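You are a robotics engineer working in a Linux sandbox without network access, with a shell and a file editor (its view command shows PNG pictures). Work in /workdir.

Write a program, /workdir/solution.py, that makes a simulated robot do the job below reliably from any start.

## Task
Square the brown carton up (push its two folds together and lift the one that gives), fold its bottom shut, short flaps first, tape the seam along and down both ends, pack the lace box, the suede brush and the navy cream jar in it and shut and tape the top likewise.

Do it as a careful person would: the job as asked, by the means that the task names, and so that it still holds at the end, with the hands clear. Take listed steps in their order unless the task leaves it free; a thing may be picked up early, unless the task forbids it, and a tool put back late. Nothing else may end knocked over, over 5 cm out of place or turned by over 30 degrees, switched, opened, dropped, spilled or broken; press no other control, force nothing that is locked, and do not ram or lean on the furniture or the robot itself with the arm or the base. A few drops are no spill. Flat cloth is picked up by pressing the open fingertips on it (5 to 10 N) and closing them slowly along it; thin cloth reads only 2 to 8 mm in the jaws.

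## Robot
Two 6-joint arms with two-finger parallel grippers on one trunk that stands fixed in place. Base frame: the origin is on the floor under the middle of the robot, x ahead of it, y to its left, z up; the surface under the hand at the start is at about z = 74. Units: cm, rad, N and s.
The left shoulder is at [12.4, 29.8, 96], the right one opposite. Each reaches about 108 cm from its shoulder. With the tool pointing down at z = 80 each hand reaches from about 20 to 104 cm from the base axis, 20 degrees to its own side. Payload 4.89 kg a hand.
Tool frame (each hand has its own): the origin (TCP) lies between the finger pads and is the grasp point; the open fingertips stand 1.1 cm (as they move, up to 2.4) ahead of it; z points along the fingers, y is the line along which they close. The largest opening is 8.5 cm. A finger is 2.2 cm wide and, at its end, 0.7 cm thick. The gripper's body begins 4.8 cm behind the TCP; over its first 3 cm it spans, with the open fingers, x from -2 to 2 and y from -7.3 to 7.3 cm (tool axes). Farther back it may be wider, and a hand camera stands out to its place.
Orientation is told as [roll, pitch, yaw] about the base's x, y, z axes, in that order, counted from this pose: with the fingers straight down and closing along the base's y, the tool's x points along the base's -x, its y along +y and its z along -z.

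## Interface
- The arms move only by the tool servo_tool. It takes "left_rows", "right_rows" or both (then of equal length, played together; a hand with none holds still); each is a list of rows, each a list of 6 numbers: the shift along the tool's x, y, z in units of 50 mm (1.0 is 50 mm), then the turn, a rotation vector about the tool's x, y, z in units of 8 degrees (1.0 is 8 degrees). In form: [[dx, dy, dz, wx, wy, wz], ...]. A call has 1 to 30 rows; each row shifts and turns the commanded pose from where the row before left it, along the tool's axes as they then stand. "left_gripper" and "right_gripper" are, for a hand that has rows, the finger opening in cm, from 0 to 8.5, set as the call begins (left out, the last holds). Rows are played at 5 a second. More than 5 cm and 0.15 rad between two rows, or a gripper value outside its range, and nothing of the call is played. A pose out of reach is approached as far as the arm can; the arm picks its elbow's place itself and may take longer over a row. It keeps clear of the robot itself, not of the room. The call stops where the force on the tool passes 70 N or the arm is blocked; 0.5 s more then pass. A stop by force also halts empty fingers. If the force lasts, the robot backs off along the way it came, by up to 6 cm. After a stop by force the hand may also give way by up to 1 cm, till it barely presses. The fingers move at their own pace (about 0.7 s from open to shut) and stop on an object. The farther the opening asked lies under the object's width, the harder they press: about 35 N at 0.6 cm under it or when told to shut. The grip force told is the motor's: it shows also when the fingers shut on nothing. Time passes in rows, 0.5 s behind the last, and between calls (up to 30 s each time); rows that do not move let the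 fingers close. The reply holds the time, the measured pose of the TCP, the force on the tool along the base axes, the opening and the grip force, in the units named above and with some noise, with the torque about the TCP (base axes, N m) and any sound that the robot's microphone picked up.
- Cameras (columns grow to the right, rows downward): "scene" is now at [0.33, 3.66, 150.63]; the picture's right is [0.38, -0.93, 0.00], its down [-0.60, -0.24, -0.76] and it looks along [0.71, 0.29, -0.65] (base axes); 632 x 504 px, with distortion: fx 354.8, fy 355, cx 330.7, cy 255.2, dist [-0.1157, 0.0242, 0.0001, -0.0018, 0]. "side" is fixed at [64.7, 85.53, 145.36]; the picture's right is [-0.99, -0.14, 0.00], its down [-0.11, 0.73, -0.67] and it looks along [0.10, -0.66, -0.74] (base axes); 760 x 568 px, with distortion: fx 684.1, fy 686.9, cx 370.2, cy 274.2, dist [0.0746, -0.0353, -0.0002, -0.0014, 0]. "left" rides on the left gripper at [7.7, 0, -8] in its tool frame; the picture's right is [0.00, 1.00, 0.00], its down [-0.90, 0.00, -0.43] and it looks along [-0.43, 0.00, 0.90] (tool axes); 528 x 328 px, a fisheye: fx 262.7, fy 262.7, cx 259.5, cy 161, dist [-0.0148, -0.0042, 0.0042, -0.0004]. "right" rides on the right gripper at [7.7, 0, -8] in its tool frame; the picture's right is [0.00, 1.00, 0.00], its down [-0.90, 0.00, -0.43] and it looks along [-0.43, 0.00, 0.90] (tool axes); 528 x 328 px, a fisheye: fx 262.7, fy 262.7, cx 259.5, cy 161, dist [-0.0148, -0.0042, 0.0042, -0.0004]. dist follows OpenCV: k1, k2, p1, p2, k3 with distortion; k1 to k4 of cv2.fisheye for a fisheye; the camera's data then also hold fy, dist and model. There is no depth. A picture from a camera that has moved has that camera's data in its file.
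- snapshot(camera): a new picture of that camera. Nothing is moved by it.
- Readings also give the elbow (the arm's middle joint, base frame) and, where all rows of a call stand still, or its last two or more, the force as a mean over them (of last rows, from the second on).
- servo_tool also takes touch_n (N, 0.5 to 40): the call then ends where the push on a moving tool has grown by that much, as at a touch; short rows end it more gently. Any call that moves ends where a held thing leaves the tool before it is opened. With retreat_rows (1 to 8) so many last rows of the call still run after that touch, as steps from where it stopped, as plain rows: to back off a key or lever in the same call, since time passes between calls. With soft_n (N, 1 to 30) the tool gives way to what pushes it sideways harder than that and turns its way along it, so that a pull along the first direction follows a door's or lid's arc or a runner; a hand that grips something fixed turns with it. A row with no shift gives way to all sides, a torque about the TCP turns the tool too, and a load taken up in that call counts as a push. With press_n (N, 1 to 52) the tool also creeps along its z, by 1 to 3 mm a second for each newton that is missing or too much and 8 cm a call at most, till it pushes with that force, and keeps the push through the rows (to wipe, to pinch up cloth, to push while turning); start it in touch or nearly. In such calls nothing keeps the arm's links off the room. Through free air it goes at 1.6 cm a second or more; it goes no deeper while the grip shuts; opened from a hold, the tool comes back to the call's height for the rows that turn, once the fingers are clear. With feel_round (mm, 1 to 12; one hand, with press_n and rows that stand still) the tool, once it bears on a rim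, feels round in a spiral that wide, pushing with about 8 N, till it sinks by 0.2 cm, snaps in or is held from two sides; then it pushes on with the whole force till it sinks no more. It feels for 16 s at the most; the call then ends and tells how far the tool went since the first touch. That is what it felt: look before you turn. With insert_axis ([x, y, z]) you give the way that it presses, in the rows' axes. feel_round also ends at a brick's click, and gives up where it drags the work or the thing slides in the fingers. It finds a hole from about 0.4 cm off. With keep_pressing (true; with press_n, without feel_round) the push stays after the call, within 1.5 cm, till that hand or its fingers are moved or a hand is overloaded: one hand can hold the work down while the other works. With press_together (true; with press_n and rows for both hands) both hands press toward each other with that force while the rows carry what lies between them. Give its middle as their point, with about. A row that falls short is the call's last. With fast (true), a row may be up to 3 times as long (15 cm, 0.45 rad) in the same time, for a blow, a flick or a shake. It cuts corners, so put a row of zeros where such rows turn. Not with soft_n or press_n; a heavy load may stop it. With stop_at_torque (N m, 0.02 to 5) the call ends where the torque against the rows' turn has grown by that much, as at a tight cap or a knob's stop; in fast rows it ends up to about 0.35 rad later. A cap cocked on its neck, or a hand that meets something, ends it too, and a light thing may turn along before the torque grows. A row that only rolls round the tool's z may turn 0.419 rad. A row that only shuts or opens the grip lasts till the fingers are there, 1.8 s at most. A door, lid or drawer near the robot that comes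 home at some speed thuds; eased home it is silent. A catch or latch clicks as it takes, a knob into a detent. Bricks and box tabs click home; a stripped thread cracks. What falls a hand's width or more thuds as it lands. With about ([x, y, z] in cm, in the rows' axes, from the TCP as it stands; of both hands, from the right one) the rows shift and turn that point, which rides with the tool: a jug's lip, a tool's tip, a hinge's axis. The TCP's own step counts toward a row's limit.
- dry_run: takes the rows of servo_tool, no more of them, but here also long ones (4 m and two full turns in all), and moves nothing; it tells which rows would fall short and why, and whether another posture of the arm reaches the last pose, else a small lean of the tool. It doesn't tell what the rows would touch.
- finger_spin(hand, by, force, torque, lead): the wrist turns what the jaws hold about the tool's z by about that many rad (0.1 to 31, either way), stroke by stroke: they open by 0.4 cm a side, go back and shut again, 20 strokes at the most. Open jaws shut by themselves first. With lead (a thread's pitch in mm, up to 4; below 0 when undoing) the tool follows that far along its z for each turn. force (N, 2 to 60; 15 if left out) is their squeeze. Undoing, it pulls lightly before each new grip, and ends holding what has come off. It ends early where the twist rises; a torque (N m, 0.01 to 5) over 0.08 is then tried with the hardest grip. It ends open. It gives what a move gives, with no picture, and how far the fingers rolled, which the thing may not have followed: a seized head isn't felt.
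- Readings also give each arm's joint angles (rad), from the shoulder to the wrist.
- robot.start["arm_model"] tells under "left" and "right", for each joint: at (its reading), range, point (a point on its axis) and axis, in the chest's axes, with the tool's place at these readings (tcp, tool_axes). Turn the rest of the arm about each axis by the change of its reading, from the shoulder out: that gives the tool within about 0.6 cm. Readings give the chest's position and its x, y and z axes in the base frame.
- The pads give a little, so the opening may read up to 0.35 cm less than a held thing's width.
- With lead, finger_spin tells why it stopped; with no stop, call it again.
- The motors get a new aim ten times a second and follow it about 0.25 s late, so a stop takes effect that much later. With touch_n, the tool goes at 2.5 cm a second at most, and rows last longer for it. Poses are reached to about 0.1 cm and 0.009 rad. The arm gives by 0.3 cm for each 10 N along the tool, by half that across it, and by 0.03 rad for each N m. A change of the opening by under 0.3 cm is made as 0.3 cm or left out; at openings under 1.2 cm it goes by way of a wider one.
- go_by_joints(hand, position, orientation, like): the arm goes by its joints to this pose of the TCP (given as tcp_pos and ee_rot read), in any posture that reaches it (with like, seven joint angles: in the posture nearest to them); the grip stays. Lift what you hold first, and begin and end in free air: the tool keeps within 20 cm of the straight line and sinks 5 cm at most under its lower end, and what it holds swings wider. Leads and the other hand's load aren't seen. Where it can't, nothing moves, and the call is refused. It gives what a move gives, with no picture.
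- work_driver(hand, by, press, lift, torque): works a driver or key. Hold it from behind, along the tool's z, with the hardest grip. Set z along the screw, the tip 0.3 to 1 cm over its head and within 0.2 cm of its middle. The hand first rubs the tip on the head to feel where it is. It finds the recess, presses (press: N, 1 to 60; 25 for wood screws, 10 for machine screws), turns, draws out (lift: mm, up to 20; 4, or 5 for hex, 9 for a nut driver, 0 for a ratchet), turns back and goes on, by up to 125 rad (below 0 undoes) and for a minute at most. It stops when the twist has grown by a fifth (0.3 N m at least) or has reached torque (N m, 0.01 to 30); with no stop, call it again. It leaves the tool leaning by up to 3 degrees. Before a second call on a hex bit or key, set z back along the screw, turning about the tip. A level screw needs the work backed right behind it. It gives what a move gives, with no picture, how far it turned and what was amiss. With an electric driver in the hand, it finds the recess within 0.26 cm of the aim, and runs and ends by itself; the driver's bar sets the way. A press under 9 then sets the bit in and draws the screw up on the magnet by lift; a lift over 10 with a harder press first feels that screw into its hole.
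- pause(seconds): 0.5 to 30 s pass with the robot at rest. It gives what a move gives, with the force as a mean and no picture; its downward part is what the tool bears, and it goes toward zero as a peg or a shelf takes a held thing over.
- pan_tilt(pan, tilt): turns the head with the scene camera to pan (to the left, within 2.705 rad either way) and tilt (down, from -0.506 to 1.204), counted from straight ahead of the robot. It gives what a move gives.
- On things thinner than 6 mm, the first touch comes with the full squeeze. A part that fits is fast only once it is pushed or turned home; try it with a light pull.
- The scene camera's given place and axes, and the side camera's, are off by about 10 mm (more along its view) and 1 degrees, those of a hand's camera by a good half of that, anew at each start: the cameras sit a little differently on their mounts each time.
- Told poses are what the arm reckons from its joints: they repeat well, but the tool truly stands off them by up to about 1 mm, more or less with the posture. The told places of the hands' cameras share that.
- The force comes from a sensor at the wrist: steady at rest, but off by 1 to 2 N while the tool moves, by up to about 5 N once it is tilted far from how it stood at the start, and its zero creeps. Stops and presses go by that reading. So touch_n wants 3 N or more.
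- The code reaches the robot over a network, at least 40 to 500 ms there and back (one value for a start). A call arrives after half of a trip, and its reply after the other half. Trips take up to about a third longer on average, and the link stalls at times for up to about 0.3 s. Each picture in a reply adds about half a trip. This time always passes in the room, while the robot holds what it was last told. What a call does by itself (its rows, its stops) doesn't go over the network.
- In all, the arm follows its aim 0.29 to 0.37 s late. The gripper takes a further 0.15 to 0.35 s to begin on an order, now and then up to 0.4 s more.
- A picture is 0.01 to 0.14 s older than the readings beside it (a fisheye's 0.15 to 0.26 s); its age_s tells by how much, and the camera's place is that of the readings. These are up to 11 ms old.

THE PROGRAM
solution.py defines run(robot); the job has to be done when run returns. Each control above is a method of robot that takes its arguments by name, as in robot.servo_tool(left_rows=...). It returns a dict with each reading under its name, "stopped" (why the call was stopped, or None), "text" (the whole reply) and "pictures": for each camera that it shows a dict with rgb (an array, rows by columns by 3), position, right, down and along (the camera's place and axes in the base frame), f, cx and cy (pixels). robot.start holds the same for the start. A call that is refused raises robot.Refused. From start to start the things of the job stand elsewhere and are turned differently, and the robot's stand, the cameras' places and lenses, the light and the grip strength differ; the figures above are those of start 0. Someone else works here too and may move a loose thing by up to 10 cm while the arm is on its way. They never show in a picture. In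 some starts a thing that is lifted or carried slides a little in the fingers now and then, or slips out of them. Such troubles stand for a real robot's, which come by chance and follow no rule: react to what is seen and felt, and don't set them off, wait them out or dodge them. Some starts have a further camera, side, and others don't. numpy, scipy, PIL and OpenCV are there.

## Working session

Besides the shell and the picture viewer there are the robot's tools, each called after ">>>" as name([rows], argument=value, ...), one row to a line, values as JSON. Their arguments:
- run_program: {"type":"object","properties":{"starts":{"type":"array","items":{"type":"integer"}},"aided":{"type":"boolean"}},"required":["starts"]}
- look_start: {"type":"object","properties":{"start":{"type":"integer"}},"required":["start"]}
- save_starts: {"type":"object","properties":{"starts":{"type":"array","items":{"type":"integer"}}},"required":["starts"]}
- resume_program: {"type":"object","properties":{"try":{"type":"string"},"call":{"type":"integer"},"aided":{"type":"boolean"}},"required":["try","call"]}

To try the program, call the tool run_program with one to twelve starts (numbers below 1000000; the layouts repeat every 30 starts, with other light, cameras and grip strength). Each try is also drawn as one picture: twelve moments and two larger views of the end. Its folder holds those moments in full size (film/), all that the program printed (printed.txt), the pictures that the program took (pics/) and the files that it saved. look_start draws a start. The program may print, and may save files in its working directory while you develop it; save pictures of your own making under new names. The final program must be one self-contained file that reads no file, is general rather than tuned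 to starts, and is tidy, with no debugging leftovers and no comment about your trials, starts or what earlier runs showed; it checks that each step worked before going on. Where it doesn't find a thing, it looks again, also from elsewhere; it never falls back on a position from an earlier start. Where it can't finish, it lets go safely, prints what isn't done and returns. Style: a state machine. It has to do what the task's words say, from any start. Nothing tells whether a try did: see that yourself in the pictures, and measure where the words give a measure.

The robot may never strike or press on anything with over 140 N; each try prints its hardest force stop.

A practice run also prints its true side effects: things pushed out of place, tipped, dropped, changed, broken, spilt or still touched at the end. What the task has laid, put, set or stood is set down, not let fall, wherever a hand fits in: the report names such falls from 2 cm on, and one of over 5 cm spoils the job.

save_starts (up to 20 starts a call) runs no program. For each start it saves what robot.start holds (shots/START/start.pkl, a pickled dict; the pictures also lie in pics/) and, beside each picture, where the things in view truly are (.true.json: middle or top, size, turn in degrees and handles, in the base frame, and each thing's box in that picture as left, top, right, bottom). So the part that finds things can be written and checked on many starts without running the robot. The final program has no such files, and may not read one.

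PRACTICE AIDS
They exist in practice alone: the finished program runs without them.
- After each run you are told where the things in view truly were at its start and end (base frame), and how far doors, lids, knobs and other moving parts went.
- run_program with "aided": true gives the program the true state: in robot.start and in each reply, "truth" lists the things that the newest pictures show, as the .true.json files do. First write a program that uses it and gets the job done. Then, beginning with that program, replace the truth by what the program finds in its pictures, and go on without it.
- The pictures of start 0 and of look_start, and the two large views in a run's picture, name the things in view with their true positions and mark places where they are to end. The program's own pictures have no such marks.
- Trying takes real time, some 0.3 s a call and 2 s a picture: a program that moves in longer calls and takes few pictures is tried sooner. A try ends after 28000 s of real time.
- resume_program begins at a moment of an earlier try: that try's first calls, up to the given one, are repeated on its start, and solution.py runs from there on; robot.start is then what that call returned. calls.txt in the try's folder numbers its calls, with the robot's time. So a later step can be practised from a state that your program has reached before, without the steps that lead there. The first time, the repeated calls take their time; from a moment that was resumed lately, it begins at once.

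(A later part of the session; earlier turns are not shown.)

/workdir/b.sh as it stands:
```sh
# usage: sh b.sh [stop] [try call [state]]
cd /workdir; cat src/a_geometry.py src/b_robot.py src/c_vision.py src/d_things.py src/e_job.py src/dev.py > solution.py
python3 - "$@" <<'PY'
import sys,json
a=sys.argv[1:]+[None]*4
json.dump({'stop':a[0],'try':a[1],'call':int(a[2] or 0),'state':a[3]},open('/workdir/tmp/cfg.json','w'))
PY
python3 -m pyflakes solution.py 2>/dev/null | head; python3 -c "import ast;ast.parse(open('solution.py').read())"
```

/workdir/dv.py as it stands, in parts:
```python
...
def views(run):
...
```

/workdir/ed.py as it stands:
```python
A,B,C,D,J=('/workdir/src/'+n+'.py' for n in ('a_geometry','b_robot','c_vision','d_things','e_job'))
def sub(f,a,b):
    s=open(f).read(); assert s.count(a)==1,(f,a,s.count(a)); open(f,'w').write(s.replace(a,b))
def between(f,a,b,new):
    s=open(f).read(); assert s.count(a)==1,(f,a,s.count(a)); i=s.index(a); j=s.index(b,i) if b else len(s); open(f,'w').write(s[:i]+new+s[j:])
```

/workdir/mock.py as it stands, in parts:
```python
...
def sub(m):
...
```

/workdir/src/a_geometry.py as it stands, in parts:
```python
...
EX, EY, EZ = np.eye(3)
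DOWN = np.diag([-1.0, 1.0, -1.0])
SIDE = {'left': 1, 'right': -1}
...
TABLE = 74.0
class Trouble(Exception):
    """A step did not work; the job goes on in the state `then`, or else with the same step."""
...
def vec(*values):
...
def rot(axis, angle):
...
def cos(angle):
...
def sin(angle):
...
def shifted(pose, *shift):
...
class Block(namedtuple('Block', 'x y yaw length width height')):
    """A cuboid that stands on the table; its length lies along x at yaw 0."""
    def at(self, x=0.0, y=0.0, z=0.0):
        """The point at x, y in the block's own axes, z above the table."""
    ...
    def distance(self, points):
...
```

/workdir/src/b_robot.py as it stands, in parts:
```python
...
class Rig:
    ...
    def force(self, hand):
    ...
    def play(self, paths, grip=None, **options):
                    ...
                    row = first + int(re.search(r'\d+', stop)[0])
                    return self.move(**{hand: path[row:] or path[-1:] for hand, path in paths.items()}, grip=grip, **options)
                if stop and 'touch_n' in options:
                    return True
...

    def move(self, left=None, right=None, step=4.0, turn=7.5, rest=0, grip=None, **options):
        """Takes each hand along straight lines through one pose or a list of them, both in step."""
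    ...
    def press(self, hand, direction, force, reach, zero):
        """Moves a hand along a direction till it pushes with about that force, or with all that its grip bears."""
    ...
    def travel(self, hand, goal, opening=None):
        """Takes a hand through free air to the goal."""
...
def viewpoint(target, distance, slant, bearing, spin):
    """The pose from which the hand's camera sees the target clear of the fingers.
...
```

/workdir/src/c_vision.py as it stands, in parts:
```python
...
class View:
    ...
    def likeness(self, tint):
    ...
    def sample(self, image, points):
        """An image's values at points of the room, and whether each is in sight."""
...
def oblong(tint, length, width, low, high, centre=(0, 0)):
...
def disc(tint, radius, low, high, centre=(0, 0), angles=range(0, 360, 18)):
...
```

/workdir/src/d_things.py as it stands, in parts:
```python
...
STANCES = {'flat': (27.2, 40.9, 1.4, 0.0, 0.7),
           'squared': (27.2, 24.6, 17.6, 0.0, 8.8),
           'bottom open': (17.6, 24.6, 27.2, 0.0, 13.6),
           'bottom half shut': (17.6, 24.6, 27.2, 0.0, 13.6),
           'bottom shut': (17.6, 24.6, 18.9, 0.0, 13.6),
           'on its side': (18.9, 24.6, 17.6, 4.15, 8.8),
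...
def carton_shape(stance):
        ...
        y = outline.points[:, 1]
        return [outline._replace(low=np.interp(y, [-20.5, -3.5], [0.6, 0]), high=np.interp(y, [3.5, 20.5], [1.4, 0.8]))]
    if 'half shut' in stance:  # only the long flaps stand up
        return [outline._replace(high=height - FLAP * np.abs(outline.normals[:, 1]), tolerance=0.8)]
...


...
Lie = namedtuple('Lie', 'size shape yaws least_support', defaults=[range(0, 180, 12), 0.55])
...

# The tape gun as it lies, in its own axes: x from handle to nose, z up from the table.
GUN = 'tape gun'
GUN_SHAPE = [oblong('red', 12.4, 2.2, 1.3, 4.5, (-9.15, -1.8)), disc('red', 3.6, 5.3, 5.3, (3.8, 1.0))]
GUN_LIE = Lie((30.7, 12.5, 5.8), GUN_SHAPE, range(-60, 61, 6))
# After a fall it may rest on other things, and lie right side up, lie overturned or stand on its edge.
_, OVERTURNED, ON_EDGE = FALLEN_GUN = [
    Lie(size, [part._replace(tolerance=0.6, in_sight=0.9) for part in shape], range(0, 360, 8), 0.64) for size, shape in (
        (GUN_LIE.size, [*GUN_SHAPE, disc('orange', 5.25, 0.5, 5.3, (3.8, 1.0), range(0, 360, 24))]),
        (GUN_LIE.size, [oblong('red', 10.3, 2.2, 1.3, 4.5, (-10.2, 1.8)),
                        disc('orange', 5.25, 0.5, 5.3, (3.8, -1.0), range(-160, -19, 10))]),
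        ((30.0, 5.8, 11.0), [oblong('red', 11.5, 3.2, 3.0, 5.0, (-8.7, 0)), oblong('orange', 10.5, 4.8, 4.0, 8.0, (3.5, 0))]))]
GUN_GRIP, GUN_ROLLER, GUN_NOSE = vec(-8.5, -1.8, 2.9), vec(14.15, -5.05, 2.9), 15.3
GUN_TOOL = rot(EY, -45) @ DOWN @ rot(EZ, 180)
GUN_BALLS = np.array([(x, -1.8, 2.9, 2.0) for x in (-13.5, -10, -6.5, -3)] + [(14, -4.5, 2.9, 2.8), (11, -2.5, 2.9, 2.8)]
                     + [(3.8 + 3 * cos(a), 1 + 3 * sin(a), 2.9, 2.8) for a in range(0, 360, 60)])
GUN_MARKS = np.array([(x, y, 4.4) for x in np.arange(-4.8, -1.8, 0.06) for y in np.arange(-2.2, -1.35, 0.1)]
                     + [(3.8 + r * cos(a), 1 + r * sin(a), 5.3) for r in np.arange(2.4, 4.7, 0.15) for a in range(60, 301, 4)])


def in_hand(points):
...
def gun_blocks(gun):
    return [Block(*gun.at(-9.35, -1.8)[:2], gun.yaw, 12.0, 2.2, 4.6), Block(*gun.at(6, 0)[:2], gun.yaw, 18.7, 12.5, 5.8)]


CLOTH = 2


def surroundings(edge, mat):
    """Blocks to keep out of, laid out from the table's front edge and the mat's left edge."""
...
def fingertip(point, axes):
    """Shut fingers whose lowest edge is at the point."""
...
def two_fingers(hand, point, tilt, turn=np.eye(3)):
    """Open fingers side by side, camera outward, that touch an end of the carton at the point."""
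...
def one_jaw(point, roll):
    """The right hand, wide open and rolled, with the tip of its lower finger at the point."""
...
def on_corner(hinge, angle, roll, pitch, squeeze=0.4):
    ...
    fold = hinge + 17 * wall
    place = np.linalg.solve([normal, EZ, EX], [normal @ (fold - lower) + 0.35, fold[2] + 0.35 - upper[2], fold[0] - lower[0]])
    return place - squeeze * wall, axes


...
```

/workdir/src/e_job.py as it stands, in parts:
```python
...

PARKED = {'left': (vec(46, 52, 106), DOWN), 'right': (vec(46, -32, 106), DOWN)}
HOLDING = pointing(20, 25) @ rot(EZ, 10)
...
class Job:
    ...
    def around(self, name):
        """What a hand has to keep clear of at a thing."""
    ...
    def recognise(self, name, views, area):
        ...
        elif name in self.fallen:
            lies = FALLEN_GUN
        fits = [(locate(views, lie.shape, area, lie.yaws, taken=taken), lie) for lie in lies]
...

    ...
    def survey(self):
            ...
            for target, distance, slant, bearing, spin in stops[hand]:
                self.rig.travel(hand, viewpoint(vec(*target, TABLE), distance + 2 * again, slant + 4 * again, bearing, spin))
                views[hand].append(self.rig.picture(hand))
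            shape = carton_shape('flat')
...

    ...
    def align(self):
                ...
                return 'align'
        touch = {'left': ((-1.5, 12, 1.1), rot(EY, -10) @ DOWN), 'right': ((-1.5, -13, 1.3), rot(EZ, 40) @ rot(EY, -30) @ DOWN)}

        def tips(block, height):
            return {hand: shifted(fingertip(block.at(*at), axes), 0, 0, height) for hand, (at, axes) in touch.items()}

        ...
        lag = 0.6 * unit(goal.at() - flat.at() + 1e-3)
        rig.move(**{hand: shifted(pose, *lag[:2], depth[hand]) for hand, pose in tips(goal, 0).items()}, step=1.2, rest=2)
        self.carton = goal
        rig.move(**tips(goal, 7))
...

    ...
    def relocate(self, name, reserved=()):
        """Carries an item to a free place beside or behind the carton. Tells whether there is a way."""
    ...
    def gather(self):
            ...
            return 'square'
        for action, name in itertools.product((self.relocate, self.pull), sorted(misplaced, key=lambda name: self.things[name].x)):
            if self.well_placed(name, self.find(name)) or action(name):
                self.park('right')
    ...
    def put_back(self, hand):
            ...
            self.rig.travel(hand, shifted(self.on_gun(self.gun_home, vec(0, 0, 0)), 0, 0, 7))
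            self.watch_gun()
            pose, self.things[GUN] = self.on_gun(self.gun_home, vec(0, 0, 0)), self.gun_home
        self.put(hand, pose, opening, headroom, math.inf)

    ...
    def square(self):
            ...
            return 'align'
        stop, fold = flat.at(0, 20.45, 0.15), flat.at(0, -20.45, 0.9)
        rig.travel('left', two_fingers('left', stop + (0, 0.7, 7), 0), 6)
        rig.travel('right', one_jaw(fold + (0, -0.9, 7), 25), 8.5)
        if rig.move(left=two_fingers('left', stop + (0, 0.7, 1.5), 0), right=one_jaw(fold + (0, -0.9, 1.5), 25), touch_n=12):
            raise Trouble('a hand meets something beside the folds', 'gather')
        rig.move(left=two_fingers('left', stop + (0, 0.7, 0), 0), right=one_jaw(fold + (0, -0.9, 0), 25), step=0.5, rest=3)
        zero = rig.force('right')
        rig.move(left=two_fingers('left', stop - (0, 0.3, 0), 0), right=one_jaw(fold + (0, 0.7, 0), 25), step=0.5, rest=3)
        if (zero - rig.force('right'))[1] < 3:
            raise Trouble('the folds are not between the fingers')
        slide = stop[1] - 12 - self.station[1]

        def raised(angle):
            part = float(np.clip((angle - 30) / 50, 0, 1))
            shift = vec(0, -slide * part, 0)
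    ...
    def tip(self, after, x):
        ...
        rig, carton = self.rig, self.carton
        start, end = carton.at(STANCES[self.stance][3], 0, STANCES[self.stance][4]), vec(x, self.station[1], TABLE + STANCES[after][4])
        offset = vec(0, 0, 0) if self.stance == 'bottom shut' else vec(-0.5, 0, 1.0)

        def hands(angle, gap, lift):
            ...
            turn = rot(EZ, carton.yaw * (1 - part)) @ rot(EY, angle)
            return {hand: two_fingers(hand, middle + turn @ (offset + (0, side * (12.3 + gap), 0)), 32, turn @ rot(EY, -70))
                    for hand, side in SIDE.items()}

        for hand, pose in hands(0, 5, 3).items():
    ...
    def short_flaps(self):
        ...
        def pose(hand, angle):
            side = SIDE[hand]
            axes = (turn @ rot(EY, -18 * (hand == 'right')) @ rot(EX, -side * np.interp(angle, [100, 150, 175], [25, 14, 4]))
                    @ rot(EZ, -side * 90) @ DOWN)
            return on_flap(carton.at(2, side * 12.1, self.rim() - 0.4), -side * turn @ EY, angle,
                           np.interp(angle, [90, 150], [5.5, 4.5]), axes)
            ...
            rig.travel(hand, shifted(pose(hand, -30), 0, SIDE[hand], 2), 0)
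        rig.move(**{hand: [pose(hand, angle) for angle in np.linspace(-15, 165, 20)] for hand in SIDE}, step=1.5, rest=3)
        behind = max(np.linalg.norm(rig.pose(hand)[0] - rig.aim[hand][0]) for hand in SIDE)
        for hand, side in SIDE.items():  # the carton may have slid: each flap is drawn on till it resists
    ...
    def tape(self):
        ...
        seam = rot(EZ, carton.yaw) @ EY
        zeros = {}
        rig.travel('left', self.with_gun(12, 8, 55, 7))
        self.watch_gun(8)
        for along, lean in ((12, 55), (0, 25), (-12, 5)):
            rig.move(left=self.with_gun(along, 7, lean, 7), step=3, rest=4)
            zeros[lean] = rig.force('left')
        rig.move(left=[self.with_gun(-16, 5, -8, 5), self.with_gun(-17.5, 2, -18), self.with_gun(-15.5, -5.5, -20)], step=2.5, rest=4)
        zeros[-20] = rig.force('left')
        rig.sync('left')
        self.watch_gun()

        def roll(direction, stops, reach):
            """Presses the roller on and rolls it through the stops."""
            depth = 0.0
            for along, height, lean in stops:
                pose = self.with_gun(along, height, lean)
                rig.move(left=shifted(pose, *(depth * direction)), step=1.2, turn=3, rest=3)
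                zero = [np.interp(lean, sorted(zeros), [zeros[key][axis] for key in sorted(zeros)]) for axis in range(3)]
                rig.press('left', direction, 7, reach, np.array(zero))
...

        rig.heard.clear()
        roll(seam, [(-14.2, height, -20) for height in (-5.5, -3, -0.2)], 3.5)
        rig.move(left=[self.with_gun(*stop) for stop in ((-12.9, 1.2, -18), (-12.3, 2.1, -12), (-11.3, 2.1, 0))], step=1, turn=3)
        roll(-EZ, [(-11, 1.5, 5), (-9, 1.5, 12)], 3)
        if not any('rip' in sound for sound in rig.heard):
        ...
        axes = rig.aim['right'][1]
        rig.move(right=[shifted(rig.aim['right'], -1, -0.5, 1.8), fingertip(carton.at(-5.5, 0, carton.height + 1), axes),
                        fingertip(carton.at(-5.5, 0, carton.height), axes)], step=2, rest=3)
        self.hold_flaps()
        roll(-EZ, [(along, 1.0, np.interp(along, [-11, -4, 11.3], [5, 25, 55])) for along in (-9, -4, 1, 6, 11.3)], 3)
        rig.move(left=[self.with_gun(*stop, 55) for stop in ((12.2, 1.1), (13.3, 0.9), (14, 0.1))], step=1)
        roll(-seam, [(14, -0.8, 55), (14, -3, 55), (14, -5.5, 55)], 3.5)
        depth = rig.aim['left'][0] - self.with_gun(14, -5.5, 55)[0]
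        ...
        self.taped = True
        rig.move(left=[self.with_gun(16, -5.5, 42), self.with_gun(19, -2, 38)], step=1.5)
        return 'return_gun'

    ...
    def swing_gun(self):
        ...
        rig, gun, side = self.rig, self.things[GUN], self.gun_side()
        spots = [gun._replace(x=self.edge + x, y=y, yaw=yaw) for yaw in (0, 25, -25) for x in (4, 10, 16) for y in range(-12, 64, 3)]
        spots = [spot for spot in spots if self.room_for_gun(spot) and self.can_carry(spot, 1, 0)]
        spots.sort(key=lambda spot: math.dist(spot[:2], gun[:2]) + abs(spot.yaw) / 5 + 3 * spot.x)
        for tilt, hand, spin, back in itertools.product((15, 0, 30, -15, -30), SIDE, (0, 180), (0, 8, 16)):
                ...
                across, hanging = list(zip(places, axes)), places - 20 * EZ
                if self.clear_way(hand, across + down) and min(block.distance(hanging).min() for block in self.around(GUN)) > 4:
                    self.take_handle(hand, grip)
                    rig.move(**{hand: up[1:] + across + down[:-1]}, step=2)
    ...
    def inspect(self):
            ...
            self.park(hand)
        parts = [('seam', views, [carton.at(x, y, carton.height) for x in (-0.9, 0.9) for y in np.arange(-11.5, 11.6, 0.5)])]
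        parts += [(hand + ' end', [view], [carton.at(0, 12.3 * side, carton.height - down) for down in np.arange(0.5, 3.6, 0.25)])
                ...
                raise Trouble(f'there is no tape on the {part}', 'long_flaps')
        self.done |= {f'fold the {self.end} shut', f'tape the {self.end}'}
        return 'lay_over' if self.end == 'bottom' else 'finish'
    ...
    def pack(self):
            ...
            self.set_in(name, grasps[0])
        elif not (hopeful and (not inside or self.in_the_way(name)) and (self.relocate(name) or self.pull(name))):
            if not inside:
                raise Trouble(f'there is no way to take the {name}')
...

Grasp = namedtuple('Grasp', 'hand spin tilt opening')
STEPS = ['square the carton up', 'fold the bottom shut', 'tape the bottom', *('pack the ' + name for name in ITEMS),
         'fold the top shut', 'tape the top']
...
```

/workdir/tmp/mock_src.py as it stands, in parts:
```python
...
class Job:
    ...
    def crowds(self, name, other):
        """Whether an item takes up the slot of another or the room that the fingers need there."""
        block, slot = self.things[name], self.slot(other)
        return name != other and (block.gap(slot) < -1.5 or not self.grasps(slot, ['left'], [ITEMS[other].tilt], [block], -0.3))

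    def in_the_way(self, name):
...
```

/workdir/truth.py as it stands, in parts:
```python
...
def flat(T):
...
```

```bash
cd /workdir && cat > tmp/e60.py <<'EOF'
from ed import *
sub(B, """                    return self.move(**{hand: path[row:] or path[-1:] for hand, path in paths.items()}, grip=grip, **options)
""", """                    remaining = {hand: path[row:] or path[-1:] for hand, path in paths.items()}
                    return self.move(**remaining, grip=grip, **options)
""")
sub(D, """_, OVERTURNED, ON_EDGE = FALLEN_GUN = [
    Lie(size, [part._replace(tolerance=0.6, in_sight=0.9) for part in shape], range(0, 360, 8), 0.64) for size, shape in (
        (GUN_LIE.size, [*GUN_SHAPE, disc('orange', 5.25, 0.5, 5.3, (3.8, 1.0), range(0, 360, 24))]),
        (GUN_LIE.size, [oblong('red', 10.3, 2.2, 1.3, 4.5, (-10.2, 1.8)),
                        disc('orange', 5.25, 0.5, 5.3, (3.8, -1.0), range(-160, -19, 10))]),
        ((30.0, 5.8, 11.0), [oblong('red', 11.5, 3.2, 3.0, 5.0, (-8.7, 0)), oblong('orange', 10.5, 4.8, 4.0, 8.0, (3.5, 0))]))]
""", """UPRIGHT = fallen_gun(GUN_LIE.size, *GUN_SHAPE, disc('orange', 5.25, 0.5, 5.3, (3.8, 1.0), range(0, 360, 24)))
OVERTURNED = fallen_gun(GUN_LIE.size, oblong('red', 10.3, 2.2, 1.3, 4.5, (-10.2, 1.8)),
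                        disc('orange', 5.25, 0.5, 5.3, (3.8, -1.0), range(-160, -19, 10)))
ON_EDGE = fallen_gun((30.0, 5.8, 11.0), oblong('red', 11.5, 3.2, 3.0, 5.0, (-8.7, 0)),
                     oblong('orange', 10.5, 4.8, 4.0, 8.0, (3.5, 0)))
""")
sub(D, """# The tape gun as it lies, in its own axes""", """def fallen_gun(size, *shape):
    return Lie(size, [part._replace(tolerance=0.6, in_sight=0.9) for part in shape], range(0, 360, 8), 0.64)


# The tape gun as it lies, in its own axes""")
sub(J, "lies = FALLEN_GUN", "lies = [UPRIGHT, OVERTURNED, ON_EDGE]")
sub(D, """GUN_BALLS = np.array([(x, -1.8, 2.9, 2.0) for x in (-13.5, -10, -6.5, -3)] + [(14, -4.5, 2.9, 2.8), (11, -2.5, 2.9, 2.8)]
""", """GUN_BALLS = np.array([(x, -1.8, 2.9, 2.0) for x in (-13.5, -10, -6.5, -3)]
                     + [(14, -4.5, 2.9, 2.8), (11, -2.5, 2.9, 2.8)]
""")
sub(D, """                     + [(3.8 + r * cos(a), 1 + r * sin(a), 5.3) for r in np.arange(2.4, 4.7, 0.15) for a in range(60, 301, 4)])
""", """                     + [(3.8 + r * cos(a), 1 + r * sin(a), 5.3)
                        for r in np.arange(2.4, 4.7, 0.15) for a in range(60, 301, 4)])
""")
sub(D, """    return [Block(*gun.at(-9.35, -1.8)[:2], gun.yaw, 12.0, 2.2, 4.6), Block(*gun.at(6, 0)[:2], gun.yaw, 18.7, 12.5, 5.8)]
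""", """    return [Block(*gun.at(-9.35, -1.8)[:2], gun.yaw, 12.0, 2.2, 4.6),
            Block(*gun.at(6, 0)[:2], gun.yaw, 18.7, 12.5, 5.8)]
""")
sub(D, """    place = np.linalg.solve([normal, EZ, EX], [normal @ (fold - lower) + 0.35, fold[2] + 0.35 - upper[2], fold[0] - lower[0]])
    return place - squeeze * wall, axes
""", """    levels = normal @ (fold - lower) + 0.35, fold[2] + 0.35 - upper[2], fold[0] - lower[0]
    return np.linalg.solve([normal, EZ, EX], levels) - squeeze * wall, axes
""")
sub(D, """        return [outline._replace(low=np.interp(y, [-20.5, -3.5], [0.6, 0]), high=np.interp(y, [3.5, 20.5], [1.4, 0.8]))]
""", """        low, high = np.interp(y, [-20.5, -3.5], [0.6, 0]), np.interp(y, [3.5, 20.5], [1.4, 0.8])
        return [outline._replace(low=low, high=high)]
""")
sub(D, """CLOTH = 2


def surroundings""", """CLOTH = 2  # the cloth's place among the surroundings


def surroundings""")
sub(J, """                self.rig.travel(hand, viewpoint(vec(*target, TABLE), distance + 2 * again, slant + 4 * again, bearing, spin))
""", """                pose = viewpoint(vec(*target, TABLE), distance + 2 * again, slant + 4 * again, bearing, spin)
                self.rig.travel(hand, pose)
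""")
sub(J, """        touch = {'left': ((-1.5, 12, 1.1), rot(EY, -10) @ DOWN), 'right': ((-1.5, -13, 1.3), rot(EZ, 40) @ rot(EY, -30) @ DOWN)}
""", """        touch = {'left': ((-1.5, 12, 1.1), rot(EY, -10) @ DOWN),
                 'right': ((-1.5, -13, 1.3), rot(EZ, 40) @ rot(EY, -30) @ DOWN)}
""")
sub(J, """        rig.move(**{hand: shifted(pose, *lag[:2], depth[hand]) for hand, pose in tips(goal, 0).items()}, step=1.2, rest=2)
""", """        drawn = {hand: shifted(pose, *lag[:2], depth[hand]) for hand, pose in tips(goal, 0).items()}
        rig.move(**drawn, step=1.2, rest=2)
""")
sub(J, """        for action, name in itertools.product((self.relocate, self.pull), sorted(misplaced, key=lambda name: self.things[name].x)):
""", """        misplaced.sort(key=lambda name: self.things[name].x)
        for action, name in itertools.product((self.relocate, self.pull), misplaced):
""")
sub(J, """        stop, fold = flat.at(0, 20.45, 0.15), flat.at(0, -20.45, 0.9)
        rig.travel('left', two_fingers('left', stop + (0, 0.7, 7), 0), 6)
        rig.travel('right', one_jaw(fold + (0, -0.9, 7), 25), 8.5)
        if rig.move(left=two_fingers('left', stop + (0, 0.7, 1.5), 0), right=one_jaw(fold + (0, -0.9, 1.5), 25), touch_n=12):
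            raise Trouble('a hand meets something beside the folds', 'gather')
        rig.move(left=two_fingers('left', stop + (0, 0.7, 0), 0), right=one_jaw(fold + (0, -0.9, 0), 25), step=0.5, rest=3)
        zero = rig.force('right')
        rig.move(left=two_fingers('left', stop - (0, 0.3, 0), 0), right=one_jaw(fold + (0, 0.7, 0), 25), step=0.5, rest=3)
""", """        stop, fold = flat.at(0, 20.45, 0.15), flat.at(0, -20.45, 0.9)

        def at_folds(height, left=0.7, right=-0.9):
            return {'left': two_fingers('left', stop + (0, left, height), 0),
                    'right': one_jaw(fold + (0, right, height), 25)}

        rig.travel('left', at_folds(7)['left'], 6)
        rig.travel('right', at_folds(7)['right'], 8.5)
        if rig.move(**at_folds(1.5), touch_n=12):
            raise Trouble('a hand meets something beside the folds', 'gather')
        rig.move(**at_folds(0), step=0.5, rest=3)
        zero = rig.force('right')
        rig.move(**at_folds(0, -0.3, 0.7), step=0.5, rest=3)
""")
sub(J, """        start, end = carton.at(STANCES[self.stance][3], 0, STANCES[self.stance][4]), vec(x, self.station[1], TABLE + STANCES[after][4])
""", """        start = carton.at(STANCES[self.stance][3], 0, STANCES[self.stance][4])
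        end = vec(x, self.station[1], TABLE + STANCES[after][4])
""")
sub(J, """            return {hand: two_fingers(hand, middle + turn @ (offset + (0, side * (12.3 + gap), 0)), 32, turn @ rot(EY, -70))
                    for hand, side in SIDE.items()}
""", """            points = {hand: middle + turn @ (offset + (0, side * (12.3 + gap), 0)) for hand, side in SIDE.items()}
            return {hand: two_fingers(hand, point, 32, turn @ rot(EY, -70)) for hand, point in points.items()}
""")
sub(J, """            axes = (turn @ rot(EY, -18 * (hand == 'right')) @ rot(EX, -side * np.interp(angle, [100, 150, 175], [25, 14, 4]))
                    @ rot(EZ, -side * 90) @ DOWN)
""", """            lean = np.interp(angle, [100, 150, 175], [25, 14, 4])
            axes = turn @ rot(EY, -18 * (hand == 'right')) @ rot(EX, -side * lean) @ rot(EZ, -side * 90) @ DOWN
""")
sub(J, """        rig.move(**{hand: [pose(hand, angle) for angle in np.linspace(-15, 165, 20)] for hand in SIDE}, step=1.5, rest=3)
""", """        sweep = {hand: [pose(hand, angle) for angle in np.linspace(-15, 165, 20)] for hand in SIDE}
        rig.move(**sweep, step=1.5, rest=3)
""")
sub(J, """        rig.move(left=[self.with_gun(-16, 5, -8, 5), self.with_gun(-17.5, 2, -18), self.with_gun(-15.5, -5.5, -20)], step=2.5, rest=4)
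""", """        rig.move(left=way((-16, 5, -8, 5), (-17.5, 2, -18), (-15.5, -5.5, -20)), step=2.5, rest=4)
""")
sub(J, """        zeros = {}
        rig.travel('left', self.with_gun(12, 8, 55, 7))
        self.watch_gun(8)
""", """        zeros = {}

        def way(*stops):
            return [self.with_gun(*stop) for stop in stops]

        def roll(direction, stops, reach):
            \"\"\"Presses the roller on and rolls it through the stops.\"\"\"
            depth, leans = 0.0, sorted(zeros)
            for along, height, lean in stops:
                pose = self.with_gun(along, height, lean)
                rig.move(left=shifted(pose, *(depth * direction)), step=1.2, turn=3, rest=3)
                zero = [np.interp(lean, leans, [zeros[key][axis] for key in leans]) for axis in range(3)]
                rig.press('left', direction, 7, reach, np.array(zero))
                depth = (rig.aim['left'][0] - pose[0]) @ direction

        rig.travel('left', self.with_gun(12, 8, 55, 7))
        self.watch_gun(8)
""")
between(J, """        self.watch_gun()

        def roll(direction""", """        rig.heard.clear()""", """        self.watch_gun()
""")
sub(J, """        rig.move(left=[self.with_gun(*stop) for stop in ((-12.9, 1.2, -18), (-12.3, 2.1, -12), (-11.3, 2.1, 0))], step=1, turn=3)
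""", """        rig.move(left=way((-12.9, 1.2, -18), (-12.3, 2.1, -12), (-11.3, 2.1, 0)), step=1, turn=3)
""")
sub(J, """        rig.move(right=[shifted(rig.aim['right'], -1, -0.5, 1.8), fingertip(carton.at(-5.5, 0, carton.height + 1), axes),
                        fingertip(carton.at(-5.5, 0, carton.height), axes)], step=2, rest=3)
""", """        aside = [fingertip(carton.at(-5.5, 0, carton.height + up), axes) for up in (1, 0)]
        rig.move(right=[shifted(rig.aim['right'], -1, -0.5, 1.8), *aside], step=2, rest=3)
""")
sub(J, """        roll(-EZ, [(along, 1.0, np.interp(along, [-11, -4, 11.3], [5, 25, 55])) for along in (-9, -4, 1, 6, 11.3)], 3)
        rig.move(left=[self.with_gun(*stop, 55) for stop in ((12.2, 1.1), (13.3, 0.9), (14, 0.1))], step=1)
""", """        roll(-EZ, [(along, 1.0, np.interp(along, [-11, -4, 11.3], [5, 25, 55])) for along in (-9, -4, 1, 6, 11.3)], 3)
        rig.move(left=way((12.2, 1.1, 55), (13.3, 0.9, 55), (14, 0.1, 55)), step=1)
""")
sub(J, """        rig.move(left=[self.with_gun(16, -5.5, 42), self.with_gun(19, -2, 38)], step=1.5)
""", """        rig.move(left=way((16, -5.5, 42), (19, -2, 38)), step=1.5)
""")
sub(J, """        spots = [gun._replace(x=self.edge + x, y=y, yaw=yaw) for yaw in (0, 25, -25) for x in (4, 10, 16) for y in range(-12, 64, 3)]
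""", """        spots = [gun._replace(x=self.edge + x, y=y, yaw=yaw)
                 for yaw in (0, 25, -25) for x in (4, 10, 16) for y in range(-12, 64, 3)]
""")
sub(J, """                if self.clear_way(hand, across + down) and min(block.distance(hanging).min() for block in self.around(GUN)) > 4:
""", """                swings_free = min(block.distance(hanging).min() for block in self.around(GUN)) > 4
                if swings_free and self.clear_way(hand, across + down):
""")
between(J, """        parts = [('seam', views,""", """        self.done |= {f'fold the""", """        top = carton.height
        parts = [('seam', views, [carton.at(x, y, top) for x in (-0.9, 0.9) for y in np.arange(-11.5, 11.6, 0.5)])]
        parts += [(hand + ' end', [view], [carton.at(0, 12.3 * side, top - down) for down in np.arange(0.5, 3.6, 0.25)])
                  for (hand, side), view in zip(SIDE.items(), views[1:])]
        for part, sights, points in parts:
            orange = [np.prod(view.sample(view.likeness('orange'), np.array(points)), axis=0) for view in sights]
            if np.mean(np.max(orange, axis=0) > 0.35) < 0.85:
                raise Trouble(f'there is no tape on the {part}', 'long_flaps')
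""")
sub(J, """        elif not (hopeful and (not inside or self.in_the_way(name)) and (self.relocate(name) or self.pull(name))):
""", """        elif not (hopeful and (not inside or self.in_the_way(name)) and (self.relocate(name) or self.pull(name))):
""")
sub(J, """Grasp = namedtuple('Grasp', 'hand spin tilt opening')
STEPS""", """STEPS""")
sub(J, """PARKED = {'left'""", """Grasp = namedtuple('Grasp', 'hand spin tilt opening')
PARKED = {'left'""")
EOF
PYTHONPATH=. python3 tmp/e60.py && awk 'length > 120 {print FILENAME":"FNR": "$0}' src/a_geometry.py src/b_robot.py src/c_vision.py src/d_things.py src/e_job.py; grep -n FALLEN_GUN -r src tmp/*.py mock.py dv.py | head; sh clean.sh
```

```text
src/e_job.py:858:         return name != other and (block.gap(slot) < -1.5 or not self.grasps(slot, ['left'], [ITEMS[other].tilt], [block], -0.3))
tmp/dbg2.py:8:    gun=job.things[GUN]=Block(E+x,y,yaw,*FALLEN_GUN[side].size); job.lies[GUN]=FALLEN_GUN[side]
tmp/e51.py:8:FALLEN_GUN = [Lie(GUN_LIE.size, shape, range(0, 360, 6)) for shape in (GUN_SHAPE, OVERTURNED)]
tmp/e51.py:14:            lies = FALLEN_GUN
tmp/e55.py:10:RIGHT_SIDE_UP, OVERTURNED, ON_EDGE = FALLEN_GUN = [
tmp/e56.py:10:sub(D,"RIGHT_SIDE_UP, OVERTURNED, ON_EDGE = FALLEN_GUN = [","_, OVERTURNED, ON_EDGE = FALLEN_GUN = [")
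tmp/e60.py:6:sub(D, """_, OVERTURNED, ON_EDGE = FALLEN_GUN = [
tmp/e60.py:23:sub(J, "lies = FALLEN_GUN", "lies = [UPRIGHT, OVERTURNED, ON_EDGE]")
tmp/g5.py:10:        F=[locate([v],l.shape,region(55,120,-45,90),l.yaws,1.0) for l in FALLEN_GUN]; i=int(np.argmax([f.support for f in F])); f=F[i]
tmp/g5.py:13:    _,v,i,f=best; ims.append(draw(v,FALLEN_GUN[i].shape,f)[:,40:490]); L.append('%d@%d %d %.2f'%(k,v.n,i,f.support))
tmp/mg.py:11:    job.gun_home=job.things[GUN]; job.things[GUN]=Block(E+x,y,yaw,*FALLEN_GUN[side].size); job.lies[GUN]=FALLEN_GUN[side]
 1767 11266 92748 solution.py
```

```bash
cd /workdir && cat > tmp/e61.py <<'EOF'
from ed import *
sub(J, """        block, slot = self.things[name], self.slot(other)
        return name != other and (block.gap(slot) < -1.5 or not self.grasps(slot, ['left'], [ITEMS[other].tilt], [block], -0.3))
""", """        if name == other:
            return False
        block, slot = self.things[name], self.slot(other)
        return block.gap(slot) < -1.5 or not self.grasps(slot, ['left'], [ITEMS[other].tilt], [block], -0.3)
""")
EOF
PYTHONPATH=. python3 tmp/e61.py && sed -i 's/FALLEN_GUN\[side\]/[UPRIGHT,OVERTURNED,ON_EDGE][side]/g' tmp/mg.py && sh b.sh && python3 mock.py 3 | grep -v "^   " ; cat tmp/cfg.json
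```

```text
3 E 63.7 st [74.2 27.7] ali ali rel(jar)[90.2 10.   0. ][2s] rel(box)[91.7 18.   0. ][3s] squ squ sta sho lon tak tap ret ins lay set pac pac pac pac sho lon tak tap ret ins fin calls 246 rows 2710 21s
{"stop": null, "try": null, "call": 0, "state": null}
```

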